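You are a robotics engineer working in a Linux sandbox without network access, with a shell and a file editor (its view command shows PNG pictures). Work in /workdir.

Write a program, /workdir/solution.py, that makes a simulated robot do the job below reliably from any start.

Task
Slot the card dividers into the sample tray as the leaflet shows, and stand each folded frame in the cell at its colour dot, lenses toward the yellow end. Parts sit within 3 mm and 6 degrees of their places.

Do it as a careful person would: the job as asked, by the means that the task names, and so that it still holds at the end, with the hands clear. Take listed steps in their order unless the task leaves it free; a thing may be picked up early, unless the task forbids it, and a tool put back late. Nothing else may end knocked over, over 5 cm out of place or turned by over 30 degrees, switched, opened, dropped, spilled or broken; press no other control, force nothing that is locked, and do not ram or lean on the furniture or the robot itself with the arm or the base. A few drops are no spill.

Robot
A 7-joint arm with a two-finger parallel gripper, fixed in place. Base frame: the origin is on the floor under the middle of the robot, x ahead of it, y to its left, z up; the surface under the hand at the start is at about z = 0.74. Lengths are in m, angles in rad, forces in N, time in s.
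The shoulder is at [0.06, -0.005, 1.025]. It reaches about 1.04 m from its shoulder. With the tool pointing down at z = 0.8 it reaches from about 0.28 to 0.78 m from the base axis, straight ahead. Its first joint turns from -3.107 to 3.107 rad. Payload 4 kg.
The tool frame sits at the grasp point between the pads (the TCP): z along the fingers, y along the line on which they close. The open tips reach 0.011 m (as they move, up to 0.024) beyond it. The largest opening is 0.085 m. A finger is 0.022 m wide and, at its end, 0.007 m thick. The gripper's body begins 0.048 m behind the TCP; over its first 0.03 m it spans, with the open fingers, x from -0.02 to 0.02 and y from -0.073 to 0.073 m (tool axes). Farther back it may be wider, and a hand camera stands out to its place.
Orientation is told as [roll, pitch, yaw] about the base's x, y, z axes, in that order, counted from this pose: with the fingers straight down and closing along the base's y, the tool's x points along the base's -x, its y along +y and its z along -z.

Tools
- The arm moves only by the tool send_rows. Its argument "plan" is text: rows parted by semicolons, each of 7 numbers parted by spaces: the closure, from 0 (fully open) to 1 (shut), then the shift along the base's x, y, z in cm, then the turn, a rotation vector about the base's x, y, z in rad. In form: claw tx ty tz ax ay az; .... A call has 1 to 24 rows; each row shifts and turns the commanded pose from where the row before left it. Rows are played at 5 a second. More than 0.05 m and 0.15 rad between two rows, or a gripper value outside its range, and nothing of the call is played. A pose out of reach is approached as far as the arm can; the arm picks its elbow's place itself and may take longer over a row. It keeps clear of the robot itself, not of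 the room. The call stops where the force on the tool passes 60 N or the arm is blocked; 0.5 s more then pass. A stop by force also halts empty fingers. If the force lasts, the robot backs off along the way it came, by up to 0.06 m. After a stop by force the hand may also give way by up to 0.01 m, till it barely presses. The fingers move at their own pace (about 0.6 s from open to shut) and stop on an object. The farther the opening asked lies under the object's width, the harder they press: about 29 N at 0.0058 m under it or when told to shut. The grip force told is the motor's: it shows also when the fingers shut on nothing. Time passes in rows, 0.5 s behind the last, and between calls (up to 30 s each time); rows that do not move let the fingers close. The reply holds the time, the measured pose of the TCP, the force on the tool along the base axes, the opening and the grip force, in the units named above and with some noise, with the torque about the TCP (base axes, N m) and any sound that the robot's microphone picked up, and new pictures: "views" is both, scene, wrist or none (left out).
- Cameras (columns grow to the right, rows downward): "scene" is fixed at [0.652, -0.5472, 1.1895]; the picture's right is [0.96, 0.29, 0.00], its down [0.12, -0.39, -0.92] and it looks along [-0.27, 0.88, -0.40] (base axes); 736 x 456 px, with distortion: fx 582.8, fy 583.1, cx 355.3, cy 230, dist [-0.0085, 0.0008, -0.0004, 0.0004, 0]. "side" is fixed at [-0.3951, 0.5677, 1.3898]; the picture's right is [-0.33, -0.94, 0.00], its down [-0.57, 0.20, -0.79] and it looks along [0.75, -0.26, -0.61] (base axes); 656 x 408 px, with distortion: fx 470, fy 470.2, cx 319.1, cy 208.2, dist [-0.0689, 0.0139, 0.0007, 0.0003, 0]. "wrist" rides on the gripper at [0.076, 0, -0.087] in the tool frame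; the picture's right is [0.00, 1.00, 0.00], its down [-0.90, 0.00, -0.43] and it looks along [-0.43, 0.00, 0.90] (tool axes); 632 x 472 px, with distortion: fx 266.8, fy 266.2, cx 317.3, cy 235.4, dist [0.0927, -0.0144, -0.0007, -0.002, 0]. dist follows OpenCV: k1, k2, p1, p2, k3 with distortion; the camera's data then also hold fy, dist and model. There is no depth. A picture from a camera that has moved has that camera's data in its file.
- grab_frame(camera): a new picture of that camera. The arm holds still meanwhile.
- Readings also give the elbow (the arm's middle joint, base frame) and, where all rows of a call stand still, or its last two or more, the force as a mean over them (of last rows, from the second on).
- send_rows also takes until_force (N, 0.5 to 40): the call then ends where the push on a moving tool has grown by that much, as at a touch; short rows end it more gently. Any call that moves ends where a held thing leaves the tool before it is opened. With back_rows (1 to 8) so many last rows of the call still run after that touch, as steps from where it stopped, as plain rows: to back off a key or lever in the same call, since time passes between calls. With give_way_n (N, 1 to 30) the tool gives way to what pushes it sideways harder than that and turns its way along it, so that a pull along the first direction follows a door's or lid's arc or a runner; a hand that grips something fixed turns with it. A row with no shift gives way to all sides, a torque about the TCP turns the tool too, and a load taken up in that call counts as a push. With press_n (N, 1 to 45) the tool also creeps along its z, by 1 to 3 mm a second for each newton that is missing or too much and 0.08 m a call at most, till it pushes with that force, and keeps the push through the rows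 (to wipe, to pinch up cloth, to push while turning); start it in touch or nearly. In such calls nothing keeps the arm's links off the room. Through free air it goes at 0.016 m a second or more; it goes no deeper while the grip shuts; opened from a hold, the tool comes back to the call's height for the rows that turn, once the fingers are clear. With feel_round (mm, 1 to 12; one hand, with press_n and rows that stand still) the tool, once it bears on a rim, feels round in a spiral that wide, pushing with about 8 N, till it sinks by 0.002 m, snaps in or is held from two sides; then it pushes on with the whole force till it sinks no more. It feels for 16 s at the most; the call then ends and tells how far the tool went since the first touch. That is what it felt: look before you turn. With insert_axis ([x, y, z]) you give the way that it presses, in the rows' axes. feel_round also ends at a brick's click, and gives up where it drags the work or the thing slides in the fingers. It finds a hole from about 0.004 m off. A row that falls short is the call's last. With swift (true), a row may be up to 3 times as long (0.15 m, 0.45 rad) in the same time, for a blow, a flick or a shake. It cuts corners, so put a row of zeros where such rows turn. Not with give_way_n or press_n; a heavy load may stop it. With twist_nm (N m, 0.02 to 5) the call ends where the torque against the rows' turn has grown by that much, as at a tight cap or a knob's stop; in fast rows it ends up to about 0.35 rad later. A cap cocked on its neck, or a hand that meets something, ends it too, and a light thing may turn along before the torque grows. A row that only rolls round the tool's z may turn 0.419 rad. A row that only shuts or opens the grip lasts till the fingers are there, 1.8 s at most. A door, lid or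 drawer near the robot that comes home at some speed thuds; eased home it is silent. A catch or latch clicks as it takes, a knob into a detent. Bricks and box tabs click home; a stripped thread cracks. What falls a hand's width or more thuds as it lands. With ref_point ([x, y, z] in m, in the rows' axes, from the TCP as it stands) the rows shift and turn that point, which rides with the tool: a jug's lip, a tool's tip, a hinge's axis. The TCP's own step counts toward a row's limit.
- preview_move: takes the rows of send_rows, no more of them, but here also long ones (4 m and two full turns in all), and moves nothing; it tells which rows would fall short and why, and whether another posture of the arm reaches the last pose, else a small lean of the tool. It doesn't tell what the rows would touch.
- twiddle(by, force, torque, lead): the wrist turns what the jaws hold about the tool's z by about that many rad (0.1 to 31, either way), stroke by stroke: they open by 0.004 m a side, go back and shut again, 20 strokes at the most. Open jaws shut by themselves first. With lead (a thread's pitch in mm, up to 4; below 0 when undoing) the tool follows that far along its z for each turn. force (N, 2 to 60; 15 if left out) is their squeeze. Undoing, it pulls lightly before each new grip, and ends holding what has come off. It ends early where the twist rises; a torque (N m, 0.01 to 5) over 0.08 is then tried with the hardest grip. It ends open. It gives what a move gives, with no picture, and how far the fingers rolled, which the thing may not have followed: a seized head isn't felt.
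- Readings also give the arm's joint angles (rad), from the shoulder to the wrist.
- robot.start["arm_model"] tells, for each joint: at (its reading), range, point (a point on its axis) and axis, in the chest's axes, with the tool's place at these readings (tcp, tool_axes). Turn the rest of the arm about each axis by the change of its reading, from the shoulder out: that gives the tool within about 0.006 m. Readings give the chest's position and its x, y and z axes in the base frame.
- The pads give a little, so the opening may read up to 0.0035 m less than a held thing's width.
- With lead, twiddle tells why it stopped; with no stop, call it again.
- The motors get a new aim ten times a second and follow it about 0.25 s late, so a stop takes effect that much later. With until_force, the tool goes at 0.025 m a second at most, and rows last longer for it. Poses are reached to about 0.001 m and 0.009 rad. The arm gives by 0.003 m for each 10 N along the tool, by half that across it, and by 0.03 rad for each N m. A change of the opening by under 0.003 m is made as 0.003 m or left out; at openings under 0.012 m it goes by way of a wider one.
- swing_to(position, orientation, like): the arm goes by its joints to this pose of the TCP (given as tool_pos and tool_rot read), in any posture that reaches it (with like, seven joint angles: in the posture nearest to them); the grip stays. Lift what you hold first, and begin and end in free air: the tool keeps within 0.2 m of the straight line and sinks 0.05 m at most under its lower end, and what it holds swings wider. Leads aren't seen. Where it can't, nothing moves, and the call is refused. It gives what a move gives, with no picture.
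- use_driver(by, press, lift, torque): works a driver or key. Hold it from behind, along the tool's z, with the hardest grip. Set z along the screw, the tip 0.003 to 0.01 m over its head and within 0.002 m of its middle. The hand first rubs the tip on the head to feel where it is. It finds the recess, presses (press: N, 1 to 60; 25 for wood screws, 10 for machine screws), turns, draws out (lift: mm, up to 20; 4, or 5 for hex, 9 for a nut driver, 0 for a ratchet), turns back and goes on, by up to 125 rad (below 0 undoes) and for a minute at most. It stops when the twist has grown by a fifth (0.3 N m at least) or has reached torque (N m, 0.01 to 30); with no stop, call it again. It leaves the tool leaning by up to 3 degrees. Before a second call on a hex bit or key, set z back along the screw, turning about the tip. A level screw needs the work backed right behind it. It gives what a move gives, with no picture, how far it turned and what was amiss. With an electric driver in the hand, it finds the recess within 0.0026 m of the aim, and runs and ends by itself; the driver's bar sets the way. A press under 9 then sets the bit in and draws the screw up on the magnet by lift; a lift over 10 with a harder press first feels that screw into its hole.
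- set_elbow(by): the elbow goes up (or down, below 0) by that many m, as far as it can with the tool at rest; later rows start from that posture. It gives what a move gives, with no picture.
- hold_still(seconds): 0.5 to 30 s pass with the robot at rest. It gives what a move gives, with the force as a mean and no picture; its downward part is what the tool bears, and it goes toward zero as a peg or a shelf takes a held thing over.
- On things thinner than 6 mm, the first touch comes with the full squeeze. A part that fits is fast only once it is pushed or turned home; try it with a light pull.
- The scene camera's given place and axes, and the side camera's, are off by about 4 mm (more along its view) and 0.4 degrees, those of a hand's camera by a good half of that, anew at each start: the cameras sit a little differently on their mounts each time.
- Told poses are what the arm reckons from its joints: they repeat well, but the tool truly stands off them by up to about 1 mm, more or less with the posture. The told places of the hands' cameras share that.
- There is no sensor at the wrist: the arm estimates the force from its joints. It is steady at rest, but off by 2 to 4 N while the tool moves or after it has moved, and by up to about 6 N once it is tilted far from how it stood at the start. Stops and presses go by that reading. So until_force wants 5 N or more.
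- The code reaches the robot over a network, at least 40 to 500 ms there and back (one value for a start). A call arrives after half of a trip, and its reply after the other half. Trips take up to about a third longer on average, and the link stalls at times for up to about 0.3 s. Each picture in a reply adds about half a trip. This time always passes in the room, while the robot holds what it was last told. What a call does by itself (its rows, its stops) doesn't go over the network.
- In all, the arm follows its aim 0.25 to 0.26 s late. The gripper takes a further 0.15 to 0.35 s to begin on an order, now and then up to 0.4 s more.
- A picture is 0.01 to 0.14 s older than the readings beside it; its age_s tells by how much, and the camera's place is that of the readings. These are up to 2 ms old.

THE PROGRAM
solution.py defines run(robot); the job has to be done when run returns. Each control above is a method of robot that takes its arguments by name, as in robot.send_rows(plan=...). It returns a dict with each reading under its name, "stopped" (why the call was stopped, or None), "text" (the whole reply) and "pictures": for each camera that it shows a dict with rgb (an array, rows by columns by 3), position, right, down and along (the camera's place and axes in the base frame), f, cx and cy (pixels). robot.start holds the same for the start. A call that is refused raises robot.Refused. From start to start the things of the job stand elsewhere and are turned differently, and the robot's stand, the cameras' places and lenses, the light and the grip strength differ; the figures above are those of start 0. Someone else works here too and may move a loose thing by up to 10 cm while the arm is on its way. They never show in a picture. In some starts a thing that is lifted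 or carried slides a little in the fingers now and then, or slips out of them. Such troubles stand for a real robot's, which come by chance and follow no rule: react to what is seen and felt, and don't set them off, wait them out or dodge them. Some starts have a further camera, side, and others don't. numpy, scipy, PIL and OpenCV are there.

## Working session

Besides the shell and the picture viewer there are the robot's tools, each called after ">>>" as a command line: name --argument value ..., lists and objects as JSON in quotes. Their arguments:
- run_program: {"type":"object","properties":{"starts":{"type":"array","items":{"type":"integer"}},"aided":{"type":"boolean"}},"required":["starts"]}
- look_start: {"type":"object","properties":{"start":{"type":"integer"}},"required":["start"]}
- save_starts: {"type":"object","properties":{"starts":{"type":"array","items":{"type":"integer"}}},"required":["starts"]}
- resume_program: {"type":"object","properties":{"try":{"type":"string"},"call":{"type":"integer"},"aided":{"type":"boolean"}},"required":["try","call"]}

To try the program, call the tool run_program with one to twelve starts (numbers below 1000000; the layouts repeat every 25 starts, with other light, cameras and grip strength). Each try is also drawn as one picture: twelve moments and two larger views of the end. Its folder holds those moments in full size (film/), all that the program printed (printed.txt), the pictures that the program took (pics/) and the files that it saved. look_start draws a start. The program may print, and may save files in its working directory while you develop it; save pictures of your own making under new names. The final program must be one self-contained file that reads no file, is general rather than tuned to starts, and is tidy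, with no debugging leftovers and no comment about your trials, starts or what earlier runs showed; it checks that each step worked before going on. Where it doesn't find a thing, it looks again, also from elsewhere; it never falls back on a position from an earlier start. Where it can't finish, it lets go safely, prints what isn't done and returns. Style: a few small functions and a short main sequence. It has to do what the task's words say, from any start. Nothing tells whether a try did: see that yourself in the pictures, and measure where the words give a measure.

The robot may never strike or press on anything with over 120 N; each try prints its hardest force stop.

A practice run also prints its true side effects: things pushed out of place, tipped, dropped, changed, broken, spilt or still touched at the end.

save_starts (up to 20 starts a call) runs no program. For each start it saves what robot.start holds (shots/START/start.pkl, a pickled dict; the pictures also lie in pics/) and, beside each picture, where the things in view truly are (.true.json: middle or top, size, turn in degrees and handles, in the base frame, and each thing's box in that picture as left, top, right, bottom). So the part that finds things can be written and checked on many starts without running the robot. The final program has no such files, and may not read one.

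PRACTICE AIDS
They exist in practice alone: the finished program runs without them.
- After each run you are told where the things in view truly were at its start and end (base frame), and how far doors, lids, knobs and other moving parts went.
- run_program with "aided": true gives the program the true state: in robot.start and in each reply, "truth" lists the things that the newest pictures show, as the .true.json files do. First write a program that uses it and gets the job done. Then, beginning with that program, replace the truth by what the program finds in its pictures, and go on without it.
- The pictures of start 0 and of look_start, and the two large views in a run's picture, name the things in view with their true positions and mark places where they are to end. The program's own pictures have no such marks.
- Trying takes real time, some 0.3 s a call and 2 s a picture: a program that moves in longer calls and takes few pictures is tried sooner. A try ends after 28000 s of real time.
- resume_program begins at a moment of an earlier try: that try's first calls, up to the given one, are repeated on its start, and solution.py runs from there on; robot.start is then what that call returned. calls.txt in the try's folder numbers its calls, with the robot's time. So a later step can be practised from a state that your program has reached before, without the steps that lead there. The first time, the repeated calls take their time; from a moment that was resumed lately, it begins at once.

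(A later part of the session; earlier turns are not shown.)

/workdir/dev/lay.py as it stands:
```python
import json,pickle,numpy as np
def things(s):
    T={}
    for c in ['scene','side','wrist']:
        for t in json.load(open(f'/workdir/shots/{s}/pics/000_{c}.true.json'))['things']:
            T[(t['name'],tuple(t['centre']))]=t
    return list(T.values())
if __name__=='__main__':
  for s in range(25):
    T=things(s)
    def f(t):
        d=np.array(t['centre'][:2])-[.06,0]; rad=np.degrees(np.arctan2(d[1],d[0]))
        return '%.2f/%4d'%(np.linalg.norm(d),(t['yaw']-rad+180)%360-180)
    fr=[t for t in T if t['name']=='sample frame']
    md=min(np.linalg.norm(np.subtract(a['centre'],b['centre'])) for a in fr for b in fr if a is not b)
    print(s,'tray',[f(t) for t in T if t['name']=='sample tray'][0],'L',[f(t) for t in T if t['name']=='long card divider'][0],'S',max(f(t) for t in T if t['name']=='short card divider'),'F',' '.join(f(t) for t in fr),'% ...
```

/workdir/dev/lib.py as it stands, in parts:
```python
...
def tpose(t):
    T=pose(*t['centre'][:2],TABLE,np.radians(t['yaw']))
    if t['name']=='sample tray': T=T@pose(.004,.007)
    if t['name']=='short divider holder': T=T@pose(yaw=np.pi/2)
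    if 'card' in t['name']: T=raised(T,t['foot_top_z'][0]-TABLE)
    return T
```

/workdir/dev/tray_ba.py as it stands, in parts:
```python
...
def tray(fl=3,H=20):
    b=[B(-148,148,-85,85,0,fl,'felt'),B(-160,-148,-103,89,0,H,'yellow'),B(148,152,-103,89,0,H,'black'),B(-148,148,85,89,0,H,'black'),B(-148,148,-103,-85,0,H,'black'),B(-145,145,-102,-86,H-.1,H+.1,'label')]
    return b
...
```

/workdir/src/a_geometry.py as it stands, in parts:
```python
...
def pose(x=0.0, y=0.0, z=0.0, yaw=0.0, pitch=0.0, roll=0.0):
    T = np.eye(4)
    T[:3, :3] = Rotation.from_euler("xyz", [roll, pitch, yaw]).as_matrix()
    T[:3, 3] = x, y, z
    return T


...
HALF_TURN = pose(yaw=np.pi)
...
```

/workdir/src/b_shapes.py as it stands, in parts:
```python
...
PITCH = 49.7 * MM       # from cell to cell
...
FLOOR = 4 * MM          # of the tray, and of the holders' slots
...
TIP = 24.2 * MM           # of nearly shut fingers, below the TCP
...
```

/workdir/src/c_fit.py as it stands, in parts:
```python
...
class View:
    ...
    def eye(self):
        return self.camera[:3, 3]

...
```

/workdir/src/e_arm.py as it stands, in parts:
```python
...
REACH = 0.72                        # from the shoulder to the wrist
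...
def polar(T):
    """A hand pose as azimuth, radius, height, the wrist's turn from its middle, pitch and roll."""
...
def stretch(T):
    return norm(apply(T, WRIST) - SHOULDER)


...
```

View /workdir/start0/pics/000_scene.png

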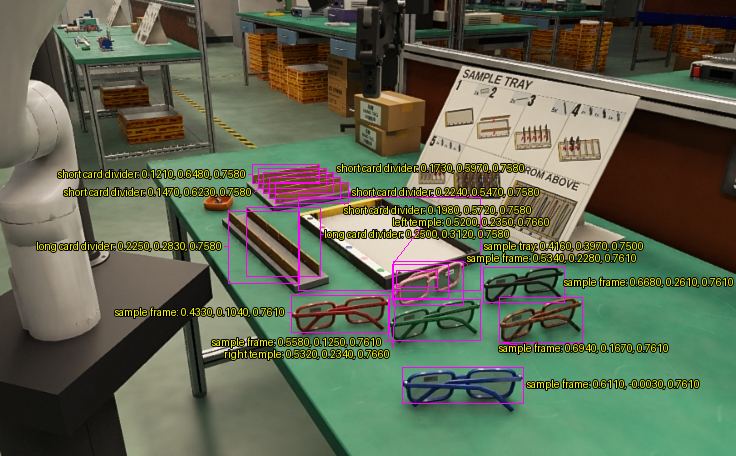

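```bash
cd /workdir; python3 dev/lay.py; cat dev/t_spot.py; cat dev/mont.py; ls runs/007_start0 runs/005_start10; cat runs/007_start0/printed.txt | cut -c1-220 | head -150
```

```text
0 tray 0.53/ -90 L 0.33/-100 S 0.65/ -39 F 0.66/-168 0.39/-163 0.66/-152 0.55/-157 0.53/  26 0.51/-156 0.098
1 tray 0.58/ -99 L 0.36/ -87 S 0.71/  13 F 0.69/-154 0.48/  40 0.78/ 106 0.71/ -34 0.68/  10 0.56/-137 0.065
2 tray 0.64/ -80 L 0.43/ -88 S 0.68/ -29 F 0.77/-168 0.58/-150 0.82/  55 0.67/ 169 0.75/  39 0.61/-137 0.072
3 tray 0.57/-100 L 0.36/ -82 S 0.67/ -62 F 0.72/  27 0.50/  41 0.75/ -34 0.63/-151 0.72/  10 0.57/-146 0.072
4 tray 0.51/ -91 L 0.28/ -81 S 0.64/ -13 F 0.62/-155 0.43/-131 0.73/ 179 0.66/-120 0.59/-158 0.49/-147 0.067
5 tray 0.47/ -90 L 0.29/ -82 S 0.66/ -68 F 0.74/  15 0.42/-142 0.71/-130 0.61/ 106 0.55/  23 0.47/-125 0.079
6 tray 0.50/ -81 L 0.28/ -78 S 0.57/ -24 F 0.56/-141 0.47/  24 0.86/ -41 0.65/-110 0.66/   3 0.61/  36 0.072
7 tray 0.53/-112 L 0.28/ -83 S 0.72/ -41 F 0.71/ 178 0.39/-143 0.78/-141 0.55/-116 0.53/  18 0.44/-155 0.084
8 tray 0.57/ -77 L 0.36/ -69 S 0.63/ -30 F 0.79/-156 0.54/  38 0.82/ -16 0.73/  47 0.68/-126 0.65/-178 0.106
9 tray 0.50/ -92 L 0.27/ -95 S 0.67/ -31 F 0.60/  70 0.41/-155 0.68/-131 0.53/  17 0.57/-161 0.45/  50 0.086
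10 tray 0.50/ -84 L 0.29/ -99 S 0.66/ -48 F 0.69/-155 0.42/-110 0.82/ -83 0.67/ 124 0.68/-140 0.56/-121 0.083
11 tray 0.57/ -98 L 0.35/ -91 S 0.64/ -36 F 0.69/  44 0.49/-134 0.85/ 166 0.63/-153 0.62/  23 0.56/  55 0.076
12 tray 0.57/ -92 L 0.34/ -91 S 0.64/ -36 F 0.68/  26 0.49/-169 0.76/-158 0.71/-128 0.65/  -6 0.54/ -37 0.089
13 tray 0.59/ -88 L 0.37/-117 S 0.77/ -44 F 0.68/  85 0.42/-163 0.71/-128 0.51/-179 0.62/  -5 0.44/-146 0.043
14 tray 0.61/-114 L 0.36/-109 S 0.74/ -51 F 0.62/-155 0.44/-177 0.79/ 104 0.54/  11 0.69/-137 0.47/-163 0.090
15 tray 0.53/ -86 L 0.33/ -99 S 0.69/ -50 F 0.61/  16 0.47/-161 0.76/  81 0.61/ -73 0.72/  74 0.52/-149 0.079
16 tray 0.54/ -99 L 0.35/ -87 S 0.63/ -10 F 0.65/-160 0.47/-146 0.69/ 173 0.60/ 103 0.67/ 178 0.50/  72 0.121
17 tray 0.52/ -76 L 0.29/ -89 S 0.67/ -40 F 0.71/-147 0.47/  53 0.78/  28 0.61/ -77 0.67/  39 0.56/-157 0.087
18 tray 0.55/ -98 L 0.35/-102 S 0.73/ -55 F 0.77/-172 0.44/  17 0.67/ 107 0.65/  -1 0.64/   0 0.55/   9 0.113
19 tray 0.70/ -95 L 0.48/ -77 S 0.70/ -30 F 0.75/-146 0.60/  27 0.84/ -33 0.69/ -34 0.76/  17 0.63/  55 0.076
20 tray 0.59/ -73 L 0.32/ -79 S 0.61/  18 F 0.70/-140 0.51/-155 0.84/-164 0.75/ -98 0.77/  23 0.57/-129 0.065
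21 tray 0.61/-113 L 0.40/ -97 S 0.75/ -51 F 0.73/-160 0.55/-152 0.76/ -40 0.57/-158 0.71/ 153 0.57/-161 0.049
22 tray 0.50/ -93 L 0.32/-108 S 0.64/ -20 F 0.57/  33 0.38/-146 0.77/  15 0.65/  96 0.59/  19 0.47/ 165 0.092
23 tray 0.64/ -87 L 0.41/-102 S 0.72/ -24 F 0.81/ -42 0.47/-163 0.77/  20 0.59/ -90 0.65/  30 0.48/-158 0.062
24 tray 0.57/-111 L 0.34/ -84 S 0.75/ -28 F 0.65/-167 0.46/-155 0.65/ 113 0.60/  58 0.64/  15 0.51/-160 0.050
from lib import *
from lay import things
import time
def TP(t): return pose(*t['centre'][:2],TABLE,np.radians(t['yaw']))
def err(T,G,sym=2*np.pi):
    d=inv(G)@T; return norm(d[:2,3])*1000,np.degrees((yaw_of(d)+sym/2)%sym-sym/2)
if __name__=='__main__':
  for s in range(25):
    d=pickle.load(open(f'../shots/{s}/start.pkl','rb')); v=View(d['pictures']['wrist'],MOUNT,.085); TT=things(s)
    t0=time.time(); out=f'{s}: '
    G=TP([t for t in TT if t['name']=='sample tray'][0])@pose(.004,.007)
    sc,T=spot_tray(v)[0]; out+='tray %.2f (%.0f,%.0f) '%(sc,*err(T,G))
    for nm,H,sl in (('long',LONG_HOLDER,np.array([-.019,.019])),('short',SHORT_HOLDER,(np.arange(5)-2)*.036)):
        c=[t for t in TT if t['name']==nm+' card divider']; G=pose(*np.mean([t['centre'][:2] for t in c],0),TABLE,np.radians(c[0]['yaw']))
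        sc,T=spot_holder(v,H,sl)[0]; out+=nm+' %.2f (%.0f,%.0f) '%(sc,*err(T,G,np.pi))
    t1=time.time()
    F=[TP(t) for t in TT if t['name']=='sample frame']
    vis=[v.shows(v.project(apply(G,FRAMES['red'].points))).mean() for G in F]
    out+='| vis %d '%sum(x>.8 for x in vis)
    for sc,T in spot_frames(v,8):
        e=[err(T,G) for G in F]; i=np.argmin([x[0] for x in e])
        out+=' %.2f[%d %.0f,%.0f]'%(sc,i,*e[i]) if e[i][0]<30 else ' %.2f-'%sc
    print(out,'%.1f %.1f'%(t1-t0,time.time()-t1))
import sys,cv2,numpy as np
def mont(files,out,cols=3,scale=1.0,crop=None):
    ims=[]
    for f in files:
        im=cv2.imread(f) if isinstance(f,str) else f
        if crop: im=im[crop[1]:crop[3],crop[0]:crop[2]]
        im=cv2.resize(im,None,fx=scale,fy=scale,interpolation=cv2.INTER_CUBIC)
        if isinstance(f,str): cv2.putText(im,f.split('/')[-1][:-4],(5,20),0,.6,(0,255,255),2)
        ims.append(im)
    h=max(i.shape[0] for i in ims); w=max(i.shape[1] for i in ims)
    ims=[cv2.copyMakeBorder(i,0,h-i.shape[0],0,w-i.shape[1],0) for i in ims]
    while len(ims)%cols: ims.append(np.zeros_like(ims[0]))
    cv2.imwrite(out,np.vstack([np.hstack(ims[i:i+cols]) for i in range(0,len(ims),cols)]))
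if __name__=='__main__':
    d=sys.argv[1]; cols=int(sys.argv[2]); sc=float(sys.argv[3])
    import glob
    mont([glob.glob(f'{d}/pics/{int(n):03d}_*.png')[-1] for n in sys.argv[4].split(',')],'/workdir/v/m.jpg',cols,sc,[int(v) for v in sys.argv[5].split(',')] if len(sys.argv)>5 else None)
runs/005_start10:
calls.txt
film
film.png
log.pkl
pics
printed.txt
solution.py

runs/007_start0:
calls.txt
film
film.png
log.pkl
pics
printed.txt
solution.py
6 3 mount [ 1.08  1.2  -2.66 -1.56 -1.07 -0.46] [423.72 399.28 739.63   0.03  -0.08 -42.39]
9 4 plan 0.01 [-60.    0.   42.2   0.    0.    0. ]
12 5 holder [237.5  298.2  740.41  -0.    -0.03 -41.11] (1.0, 129)
15 6 card [-1.13  0.19 -0.09 -0.    0.03 -0.03] (0.8616600790513834, 218)
17 6 z 46.8 F [-0.9, -0.3, 0.3] w 2.2 g 23 None
19 7 held [ 60.08   0.42 -42.8    0.     0.     0.23] [-0.66  0.09  0.01 -0.    0.1  -0.32] (0.9483870967741935, 147)
24 9 tray [423.93 400.05 740.53  -0.03  -0.13 -42.4 ] [  0.99 117.  ] held [ 0.16  0.03 -0.06  0.01  0.11 -0.32] [  0.91 136.  ] ERR [ 0.6  -1.59 18.71  0.14  0.29 -0.74]
26 10 tray [423.98 400.02 740.74  -0.06  -0.15 -42.38] [  0.99 119.  ] held [ 0.16  0.02 -0.06  0.01  0.11 -0.29] [  0.8 120. ] ERR [ 0.33  0.67 18.42  0.15  0.33  0.3 ]
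28 11 tray [424.18 399.87 740.82  -0.09  -0.17 -42.36] [  0.99 120.  ] held [ 0.15  0.02 -0.08  0.01  0.12 -0.31] [  0.93 139.  ] ERR [-0.37 -0.75 18.53  0.19  0.37 -0.24]
30 12 tray [424.   399.96 740.65  -0.1   -0.2  -42.37] [  0.99 121.  ] held [ 0.18  0.   -0.06  0.01  0.11 -0.31] [  0.85 127.  ] ERR [ 0.36  0.66 18.47  0.2   0.41  0.26]
32 13 tray [424.1  400.   740.74  -0.12  -0.19 -42.38] [  0.99 114.  ] held [ 0.04  0.01 -0.06  0.    0.12 -0.34] [  0.91 136.  ] ERR [-0.82 -0.34 18.7   0.24  0.42 -0.25]
34 13 z 51.5 F [-0.8, -1.7, 1.2] w 2.2 g 24 stopped in row 6: the force on the tool changed by [0.12 0.08 4.36 0.24 0.02 0.27]
38 15 TRUE (array([ 1.96, -1.6 , 21.41,  0.12,  0.19,  0.38]), 3, [0.744, 0.788])
38 15 plan 0.01 [-60.    0.   42.2   0.    0.    0. ]
41 16 holder [237.63 298.61 740.73   0.    -0.03 -41.21] (1.0, 141)
43 17 card [-1.29  0.01 -0.1  -0.    0.02  0.14] (0.7538461538461538, 147)
45 17 z 46.0 F [-0.6, 0.0, 0.6] w 2.2 g 23 None
47 18 held [ 59.65   0.26 -41.58   0.23  -0.4    0.23] [-0.35  0.37 -0.07 -0.    0.11 -0.32] (0.9407894736842105, 143)
52 20 tray [424.39 400.34 740.58  -0.12  -0.17 -42.3 ] [  0.93 196.  ] held [-0.49  0.3  -0.04  0.02  0.08 -0.27] [  0.73 108.  ] ERR [-0.02 -0.07 18.75  0.51  0.66 -0.21]
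53 20 z 50.6 F [-0.9, 0.3, 1.3] w 2.2 g 24 stopped in row 6: the force on the tool changed by [-0.19  0.21  3.82  0.48  0.25 -0.14]
57 22 TRUE (array([ 2.14, -0.71, 21.25,  0.12,  0.17,  0.31]), 3, [0.744, 0.788])
59 23 plan 0.0 [ 3.   0.  36.2  0.   0.   0. ]
63 24 holder [172.93 597.61 740.22  -0.     0.    45.32] (1.0, 87)
66 25 card [ 0.19 -0.08  0.08  0.   -0.   -0.09] (0.8248587570621468, 146)
69 25 z 39.7 F [-0.4, -0.2, 0.2] w 2.2 g 24 None
71 26 held [ -3.19   0.43 -35.71  -0.    -0.23   0.04] [ 0.07  0.11  0.17 -0.    0.02 -0.25] (0.7734375, 99)
75 28 tray [424.52 399.43 740.15  -0.09  -0.1  -42.33] [ 1. 97.] held [-0.06  0.35  0.15 -0.    0.02 -0.01] [ 0.78 90.  ] ERR [-0.42  1.24 32.06  0.08  0.36 -0.12]
77 29 tray [424.48 399.44 740.14  -0.09  -0.1  -42.32] [ 1. 99.] held [-0.06  0.17  0.17 -0.    0.01 -0.14] [  0.89 113.  ] ERR [-0.04 -1.15 31.22  0.08  0.33 -0.18]
79 30 tray [424.34 399.32 740.16  -0.1   -0.1  -42.33] [  0.93 104.  ] held [-0.09  0.07  0.14 -0.    0.01 -0.25] [ 0.79 93.  ] ERR [ 0.44  0.08 32.38  0.07  0.34 -0.33]
81 31 tray [424.48 399.38 740.15  -0.1   -0.1  -42.35] [ 1. 97.] held [-0.07  0.33  0.15 -0.    0.02  0.02] [ 0.78 90.  ] ERR [-0.34  0.73 32.03  0.1   0.32  0.46]
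83 32 tray [424.43 399.42 740.17  -0.09  -0.1  -42.33] [  1. 100.] held [-0.07  0.08  0.15 -0.    0.02 -0.24] [ 0.77 95.  ] ERR [ 0.07 -0.87 32.28  0.1   0.32 -0.3 ]
85 32 z 54.0 F [0.3, -1.3, -0.6] w 2.2 g 24 stopped in row 8: the force on the tool changed by [-0.23  0.31 14.46  0.13  0.28  0.13]
89 34 TRUE (array([   1.01,    0.99,   16.  ,    0.1 ,   -0.09, -179.67]), 3, [0.746, 0.774])
89 34 plan 0.0 [ 3.   0.  36.2  0.   0.   0. ]
92 35 holder [173.04 597.87 740.33  -0.     0.01  45.27] (1.0, 86)
94 36 card [ 0.39  0.33  0.03 -0.    0.01  0.01] (0.864406779661017, 153)
96 36 z 40.3 F [-1.4, 0.1, 0.0] w 2.2 g 24 None
98 37 held [ -3.19   0.18 -36.31  -0.    -0.11   0.04] [ 0.01  0.35  0.17 -0.    0.02 -0.26] (0.7734375, 99)
102 39 tray [424.41 399.44 739.75  -0.    -0.04 -42.35] [  0.97 126.  ] held [-0.14  0.33  0.15 -0.    0.02 -0.28] [ 0.79 97.  ] ERR [-0.01  0.6  31.88 -0.02 -0.06 -0.65]
104 40 tray [424.28 399.57 739.72  -0.01  -0.01 -42.36] [  0.96 125.  ] held [-0.12  0.57  0.14 -0.01  0.02 -0.  ] [ 0.76 89.  ] ERR [-0.22  0.53 32.34  0.02 -0.02  0.5 ]
106 41 tray [424.41 399.41 739.55  -0.     0.01 -42.32] [  0.98 127.  ] held [-0.14  0.43  0.17 -0.    0.02 -0.21] [ 0.78 97.  ] ERR [ 0.15 -1.09 32.24  0.07 -0.05 -0.2 ]
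108 42 tray [424.44 399.56 739.83  -0.02   0.02 -42.34] [  0.97 124.  ] held [-0.12  0.33  0.14 -0.    0.02 -0.28] [ 0.77 94.  ] ERR [-0.3   0.27 32.4   0.04 -0.01 -0.31]
109 42 z 56.4 F [-0.5, -1.3, 0.8] w 2.2 g 22 stopped in row 7: the force on the tool changed by [-0.1   0.46 16.38  0.01 -0.31 -0.32]
113 44 TRUE (array([   0.57,    0.91,   19.15,   -0.02,   -0.02, -179.66]), 3, [0.749, 0.777])
113 44 plan 0.0 [ 3.   0.  36.2  0.   0.   0. ]
116 45 holder [173.47 597.55 740.25  -0.01   0.    45.22] (0.9920634920634921, 125)
118 46 card [ 0.45  0.4   0.05 -0.    0.    0.06] (0.847457627118644, 150)
120 46 z 40.0 F [-1.4, -0.3, -0.6] w 2.2 g 24 None
122 47 held [ -3.49   0.37 -36.02   0.    -0.29  -0.13] [ 0.11  0.22  0.16 -0.    0.03 -0.04] (0.8046875, 103)
126 49 tray [424.23 399.65 739.92   0.05   0.01 -42.32] [  0.96 205.  ] held [-0.    0.14  0.14 -0.    0.02 -0.12] [ 0.81 96.  ] ERR [-0.27 -0.31 31.78 -0.08  0.42  0.15]
127 49 z 60.1 F [-1.4, -0.6, 0.3] w 2.2 g 23 stopped in row 6: the force on the tool changed by [-0.78 -0.44 20.35 -0.11  0.31  0.17]
131 51 TRUE (array([   1.29,   -0.47,   21.09,   -0.01,    0.05, -179.68]), 4, [0.744, 0.785])
131 51 plan 0.0 [ 3.   0.  36.2  0.   0.   0. ]
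134 52 holder [173.65 597.34 740.4    0.01  -0.02  45.22] (1.0, 125)
137 53 card [ 0.11  0.05  0.   -0.    0.01 -0.03] (0.5480225988700564, 97)
140 53 z 39.5 F [-1.6, 1.4, -0.7] w 2.2 g 23 None
142 54 held [ -3.66   0.22 -35.51  -0.11  -0.17   0.  ] [ 0.11  0.51  0.17 -0.01  0.02  0.03] (0.8046875, 103)
147 56 tray [424.2  399.67 740.21   0.07   0.01 -42.35] [  0.97 125.  ] held [ 0.05  0.45  0.16 -0.    0.02 -0.01] [ 0.77 92.  ] ERR [ 0.09  0.77 31.91  0.07  0.13 -0.23]
149 57 tray [424.08 399.68 740.12   0.07   0.   -42.35] [  0.97 121.  ] held [ 0.05  0.25  0.15 -0.    0.02 -0.19] [ 0.79 96.  ] ERR [-0.13 -0.65 32.05  0.06  0.16  0.12]
150 57 z 42.1 F [-1.0, -1.2, 0.0] w 2.2 g 23 stopped in row 9: the force on the tool changed by [-0.19 -0.56  2.64  0.    0.01  0.04]
154 59 TRUE (array([   0.67,   -0.46,   13.89,   -0.  ,    0.07, -179.65]), 0, [0.744, 0.772])
154 59 plan 0.0 [ 3.   0.  36.2  0.   0.   0. ]
157 60 holder [174.1  596.87 740.54   0.05  -0.03  45.21] (1.0, 128)
159 61 card [ 0.22 -0.07  0.    0.    0.01 -0.09] (0.5988700564971752, 106)
161 61 z 40.4 F [-0.1, 0.7, 0.0] w 2.2 g 23 None
163 62 held [ -3.62   0.33 -36.39  -0.11   0.11  -0.01] [ 0.11  0.16  0.17 -0.    0.02 -0.2 ] (0.7923076923076923, 103)
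167 64 tray [424.07 399.79 740.07   0.09   0.01 -42.34] [ 0.94 85.  ] held [-0.06  0.15  0.14 -0.    0.02 -0.27] [ 0.8 97. ] ERR [ 0.25 -0.05 31.69  0.08 -0.04 -0.62]
168 64 z 40.2 F [-1.2, -1.1, 3.5] w 2.2 g 23 None [ 0.53  0.11 -0.12  0.13 -0.19 -0.63]
172 66 TRUE (array([  1.63,  -0.57,  13.95,  -0.01,   0.09, 179.34]), 0, [0.744, 0.772])
173 67 plan black 0.0 [ 0.   5.  53.2  0.   0.   0. ]
176 68 frame [-1.13  0.06 -0.71 -0.09 -0.01  0.09] (0.8574610244988864, 385)
178 69 frame [ 0.82 -0.17 -1.26 -0.17 -0.01  0.08] (0.8409638554216867, 349) z 53.1 F [-0.5, 0.0, 0.7] w 38.1 g 0 None
179 69 z 53.4 F [-0.5, 0.2, 0.5] w 24.1 g 29 None [0.487, 1.087, 0.246, 0.88, -0.232, 1.197, 0.326]
181 70 held [ 0.82 -0.66 -0.57 -0.78 -0.16  1.73] (0.9418282548476454, 340) z 113.7 F [-0.8, 0.1, -0.7] w 24.1 g 29 None
183 71 tray [424.49 399.35 740.2    0.09   0.01 -42.44] [ 0.86 72.  ] held [-0.06  0.33 -0.29  0.39 -0.2   1.31] [  0.88 318.  ] z 96.9 F [-0.5, 0.1, 0.2] w 24.1 g 29 None
185 71 z 57.4 F [-0.6, -0.2, -0.8] w 24.1 g 29 None [ 0.34 -0.02 -1.08 -0.54 -0.2  -0.19] [1.168, 0.838, 0.194, 1.433, -0.188, 0.888, -0.145]
189 73 seen [-0.24  0.31 -0.58 -0.08 -0.01 -0.29] [  0.78 331.  ] TRUE (array([ 0.33,  0.38, 20.77,  0.01, -0.09, -0.56]), 0, [0.744, 0.787])
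189 73 plan red 0.0 [ 0.   5.  53.2  0.   0.   0. ]
192 74 frame [-0.89  0.44 -0.13 -0.2  -0.01 -0.34] (0.9084967320261438, 417)
194 75 frame [ 0.16  0.27 -0.6  -0.22 -0.04  0.06] (0.8674698795180723, 360) z 53.6 F [-0.5, -0.1, 1.1] w 37.7 g 0 None
195 75 z 53.9 F [-0.3, -0.2, 1.1] w 24.1 g 29 None [0.456, 0.593, 0.278, 2.04, -0.297, 0.548, 0.581]
197 76 held [ 0.53 -0.13 -0.28 -0.75 -0.58  1.61] (0.9388888888888889, 338) z 113.8 F [0.3, 0.1, -1.5] w 24.1 g 29 None
199 77 tray [424.55 399.34 739.97   0.1    0.01 -42.47] [ 0.91 90.  ] held [ 0.25  0.28 -0.65  0.22 -0.35  1.08] [  0.83 295.  ] z 96.9 F [-0.8, 0.2, 0.7] w 24.1 g 29 None
201 77 z 57.8 F [0.0, 0.0, 2.4] w 24.1 g 29 None [-0.24 -0.46 -1.01 -0.81 -0.82 -0.17] [1.098, 0.824, 0.223, 1.468, -0.22, 0.874, -0.026]
205 79 seen [-1.19 -0.22 -0.19 -0.09 -0.01 -0.08] [  0.85 354.  ] TRUE (array([-0.22,  0.2 , 21.01,  0.01, -0.1 ,  0.47]), 0, [0.744, 0.787])
205 79 plan brown 0.0 [ 0.   5.  53.2  0.   0.   0. ]
208 80 frame [-1.08 -0.41 -0.34 -0.18 -0.01 -0.39] (0.9301801801801802, 413)
211 81 frame [ 0.35  0.09 -0.77 -0.15 -0.02  0.06] (0.8596059113300493, 349) z 52.6 F [0.4, 0.4, -0.1] w 37.7 g 0 None
212 81 z 52.7 F [0.3, 0.4, 0.2] w 24.1 g 29 None [0.337, 1.075, 0.234, 0.909, -0.223, 1.18, 0.586]
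214 82 held [ 0.38 -0.29 -0.43 -0.91 -0.47  1.83] (0.9413407821229051, 337) z 112.2 F [0.5, -0.1, -1.5] w 24.1 g 29 None
216 83 tray [424.54 399.34 739.75   0.13  -0.01 -42.54] [  0.73 132.  ] held [ 0.19  0.3  -1.02  0.17 -0.52  1.22] [  0.86 250.  ] z 95.7 F [-0.4, -0.5, -0.2] w 24.1 g 29 None
218 83 z 56.5 F [-0.4, 1.1, 2.7] w 24.1 g 29 None [ 0.68 -0.01 -1.39 -0.75 -0.94  0.13] [1.007, 0.813, 0.22, 1.494, -0.213, 0.853, 0.061]
222 85 seen [-0.21  0.64 -0.42 -0.02  0.    0.08] [  0.69 266.  ] TRUE (array([ 0.58,  0.03, 21.26, -0.01, -0.13,  0.54]), 0, [0.744, 0.787])
222 85 plan blue 0.0 [ 0.   5.  53.2  0.   0.   0. ]
225 86 frame [-1.34  0.07 -0.31 -0.16  0.   -0.4 ] (0.9239373601789709, 413)
228 87 frame [ 0.06  0.   -0.65 -0.21 -0.02  0.04] (0.8581560283687943, 363) z 53.6 F [-1.1, -0.6, 0.0] w 37.7 g 0 None
229 87 z 53.7 F [-1.3, -0.7, 0.0] w 24.1 g 29 None [0.162, 0.848, 0.316, 1.447, -0.305, 0.89, 0.623]
231 88 held [ 0.18 -0.38 -0.36 -0.48 -0.47  1.83] (0.9637883008356546, 346) z 113.5 F [-0.6, -1.0, -0.9] w 24.1 g 29 None
233 89 tray [424.42 400.96 740.01   0.09   0.05 -42.47] [  0.92 147.  ] held [ 2.96 -1.5  -1.74 -4.16 -4.9  -1.15] [ 0.21 50.  ] z 140.3 F [-1.3, -1.0, -0.7] w 0.0 g 24 stopped in row 6: the held thing left the tool; th
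235 89 z 100.0 F [-0.9, -0.1, 0.4] w 0.0 g 23 None [ 0.56  0.46 40.2  -4.35 -5.19 -0.2 ] [0.911, 0.75, 0.211, 1.452, -0.173, 0.948, 0.159]
239 91 seen [-3.42 -7.57  0.    0.   -0.   -1.04] [ 0.12 47.  ] TRUE (array([  1.66, -48.52,  20.96,   0.05,  -0.09,   0.47]), 0, [0.744, 0.787])
239 91 plan pink 0.39 [ 0.   5.  53.2  0.   0.   0. ]
243 92 frame [ 0.47  0.34  0.23 -0.09 -0.02  0.15] (0.8874458874458875, 410)
245 93 frame [-0.11  0.35  0.02 -0.13 -0.04  0.05] (0.8909952606635071, 376) z 53.6 F [-1.5, -0.1, -0.2] w 38.1 g 0 None
246 93 z 53.6 F [-1.3, 0.1, 0.1] w 24.1 g 29 None [0.948, 0.946, 0.895, 1.573, -0.827, 1.042, -2.051]
248 94 held [-0.09  0.28  0.2   0.26 -0.61  1.59] (0.9036827195467422, 319) z 114.5 F [-0.1, -0.4, 0.2] w 24.1 g 29 None
251 95 tray [424.07 399.48 739.88   0.11   0.05 -42.31] [ 0.67 70.  ] held [ 0.79 -0.23 -1.71  0.07 -1.53  0.38] [  0.73 259.  ] z 97.9 F [-0.6, -0.1, 0.2] w 24.1 g 29 None
253 95 z 57.7 F [-1.0, -0.2, -0.2] w 24.1 g 29 None [-0.05 -0.32 -1.2   0.21 -2.24  0.03] [0.813, 0.82, 0.197, 1.47, -0.185, 0.869, 0.237]
257 97 seen [-2.05  0.45  0.23 -0.05 -0.01 -0.96] [  0.38 165.  ] TRUE (array([-0.09, -0.55, 21.18,  0.05, -0.11,  0.31]), 0, [0.744, 0.787])
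257 97 plan green 0.0 [ 0.   5.  53.2  0.   0.   0. ]
260 98 frame [-2.5   1.01  0.09 -0.02 -0.    3.28] (0.2542372881355932, 105)
262 99 frame [ 0.53 -0.61 -0.2  -0.01  0.    0.39] (0.19154228855721392, 77) z 53.0 F [0.3, -0.4, -1.1] w 38.1 g 0 None
263 99 z 54.8 F [-0.6, -0.7, 1.1] w 24.8 g 29 None [0.365, 0.777, 0.213, 1.587, -0.209, 0.796, 0.654]
265 100 held [ 3.47 -1.4   2.43 -3.49  6.32  4.41] (0.6175637393767706, 218) z 114.4 F [-1.1, -0.1, 0.2] w 24.8 g 29 None
267 101 tray [423.8  399.56 740.01   0.11   0.08 -42.4 ] [ 0.88 58.  ] held [ 2.48 -1.34 -4.39 -2.84 -4.35  0.92] [  0.62 239.  ] z 96.9 F [0.2, -0.3, 0.2] w 24.8 g 28 None
269 101 z 58.6 F [-0.9, 0.6, 2.2] w 24.8 g 29 None [-0.24  0.42 -2.14 -6.37  1.89  0.06] [0.726, 0.845, 0.22, 1.415, -0.211, 0.902, 0.288]
273 103 seen [-5.07 -0.64 -0.29 -0.04 -0.   -0.55] [  0.71 271.  ] TRUE (array([-3.04, -1.04, 21.13,  0.08, -0.11, -0.6 ]), 0, [0.744, 0.787])
```

```bash
cd /workdir/dev; cat lay.py | head -20; cat > t_reach.py <<'E'
from lib import *
from lay import things
def effort(T): return 100*max(0,stretch(T)-REACH)+(polar(T)[3]/np.pi)**6
for s in range(25):
    TT=things(s); tray=tpose([t for t in TT if t['name']=='sample tray'][0])
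    F=[tpose(t) for t in TT if t['name']=='sample frame']; out=''
    for i,frame in enumerate(F):
        target=tray@pose((i-2.5)*PITCH-.0079,0,FLOOR,-np.pi/2); opts=[]
        for pitch in range(-16,31,2):
          for roll in range(-24,25,2):
            for A in (np.eye(4),HALF_TURN):
                G=lambda r: pose(0,.005,.03)@A@pose(pitch=np.radians(pitch),roll=np.radians(r))@pose(z=TIP-.008)
                e=effort(frame@G(roll))+effort(target@G(0))
                opts.append((e+(abs(pitch)/20)**2*.3+(abs(roll)/15)**2*.3,pitch,roll,e))
        c=min(opts)
        if c[1] or c[2] or c[3]>.5: out+=' [%d p%d r%d e%.2f]'%(i,*c[1:])
    print(s,out)
E
time python3 t_reach.py
```

```text
import json,pickle,numpy as np
def things(s):
    T={}
    for c in ['scene','side','wrist']:
        for t in json.load(open(f'/workdir/shots/{s}/pics/000_{c}.true.json'))['things']:
            T[(t['name'],tuple(t['centre']))]=t
    return list(T.values())
if __name__=='__main__':
  for s in range(25):
    T=things(s)
    def f(t):
        d=np.array(t['centre'][:2])-[.06,0]; rad=np.degrees(np.arctan2(d[1],d[0]))
        return '%.2f/%4d'%(np.linalg.norm(d),(t['yaw']-rad+180)%360-180)
    fr=[t for t in T if t['name']=='sample frame']
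    md=min(np.linalg.norm(np.subtract(a['centre'],b['centre'])) for a in fr for b in fr if a is not b)
    print(s,'tray',[f(t) for t in T if t['name']=='sample tray'][0],'L',[f(t) for t in T if t['name']=='long card divider'][0],'S',max(f(t) for t in T if t['name']=='short card divider'),'F',' '.join(f(t) for t in fr),'%.3f'%md)
0 
1  [2 p8 r-8 e0.00] [4 p0 r0 e0.70]
2  [0 p10 r0 e0.00] [2 p-12 r-14 e0.11] [4 p-6 r0 e0.23]
3  [2 p-8 r0 e0.28] [4 p0 r0 e0.70]
4  [2 p2 r0 e0.00]
5  [0 p-4 r-2 e0.59]
6  [2 p-16 r24 e0.26] [4 p0 r0 e0.57]
7  [2 p10 r6 e0.00] [4 p0 r0 e0.52]
8  [0 p12 r4 e0.00] [2 p18 r-6 e0.71] [3 p0 r-2 e0.16]
9  [3 p0 r0 e0.54]
10  [2 p0 r20 e0.02]
11  [2 p24 r-4 e0.00]
12  [2 p8 r2 e0.00] [4 p0 r0 e0.78]
13  [2 p2 r0 e0.00] [4 p0 r0 e0.74]
14  [2 p4 r-12 e0.01]
15  [0 p0 r0 e0.57] [2 p-2 r-6 e0.03] [4 p-2 r0 e0.04]
16 
17  [2 p-12 r-2 e0.36]
18  [0 p10 r0 e0.00] [1 p0 r0 e0.55] [3 p0 r0 e0.83] [4 p0 r0 e0.95] [5 p0 r0 e0.73]
19  [0 p6 r4 e0.00] [1 p2 r0 e0.37] [2 p-2 r24 e6.21] [4 p-2 r-24 e0.98]
20  [2 p22 r6 e0.00] [3 p0 r8 e0.01] [4 p-10 r-2 e0.44]
21  [0 p2 r2 e0.00] [2 p-8 r4 e0.21]
22  [2 p-10 r-2 e0.59] [4 p0 r0 e0.52]
23  [0 p-10 r16 e0.20] [2 p-8 r-4 e0.49]
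24  [4 p0 r0 e0.60]
real	0m30.825s
user	0m30.800s
sys	0m0.075s
```

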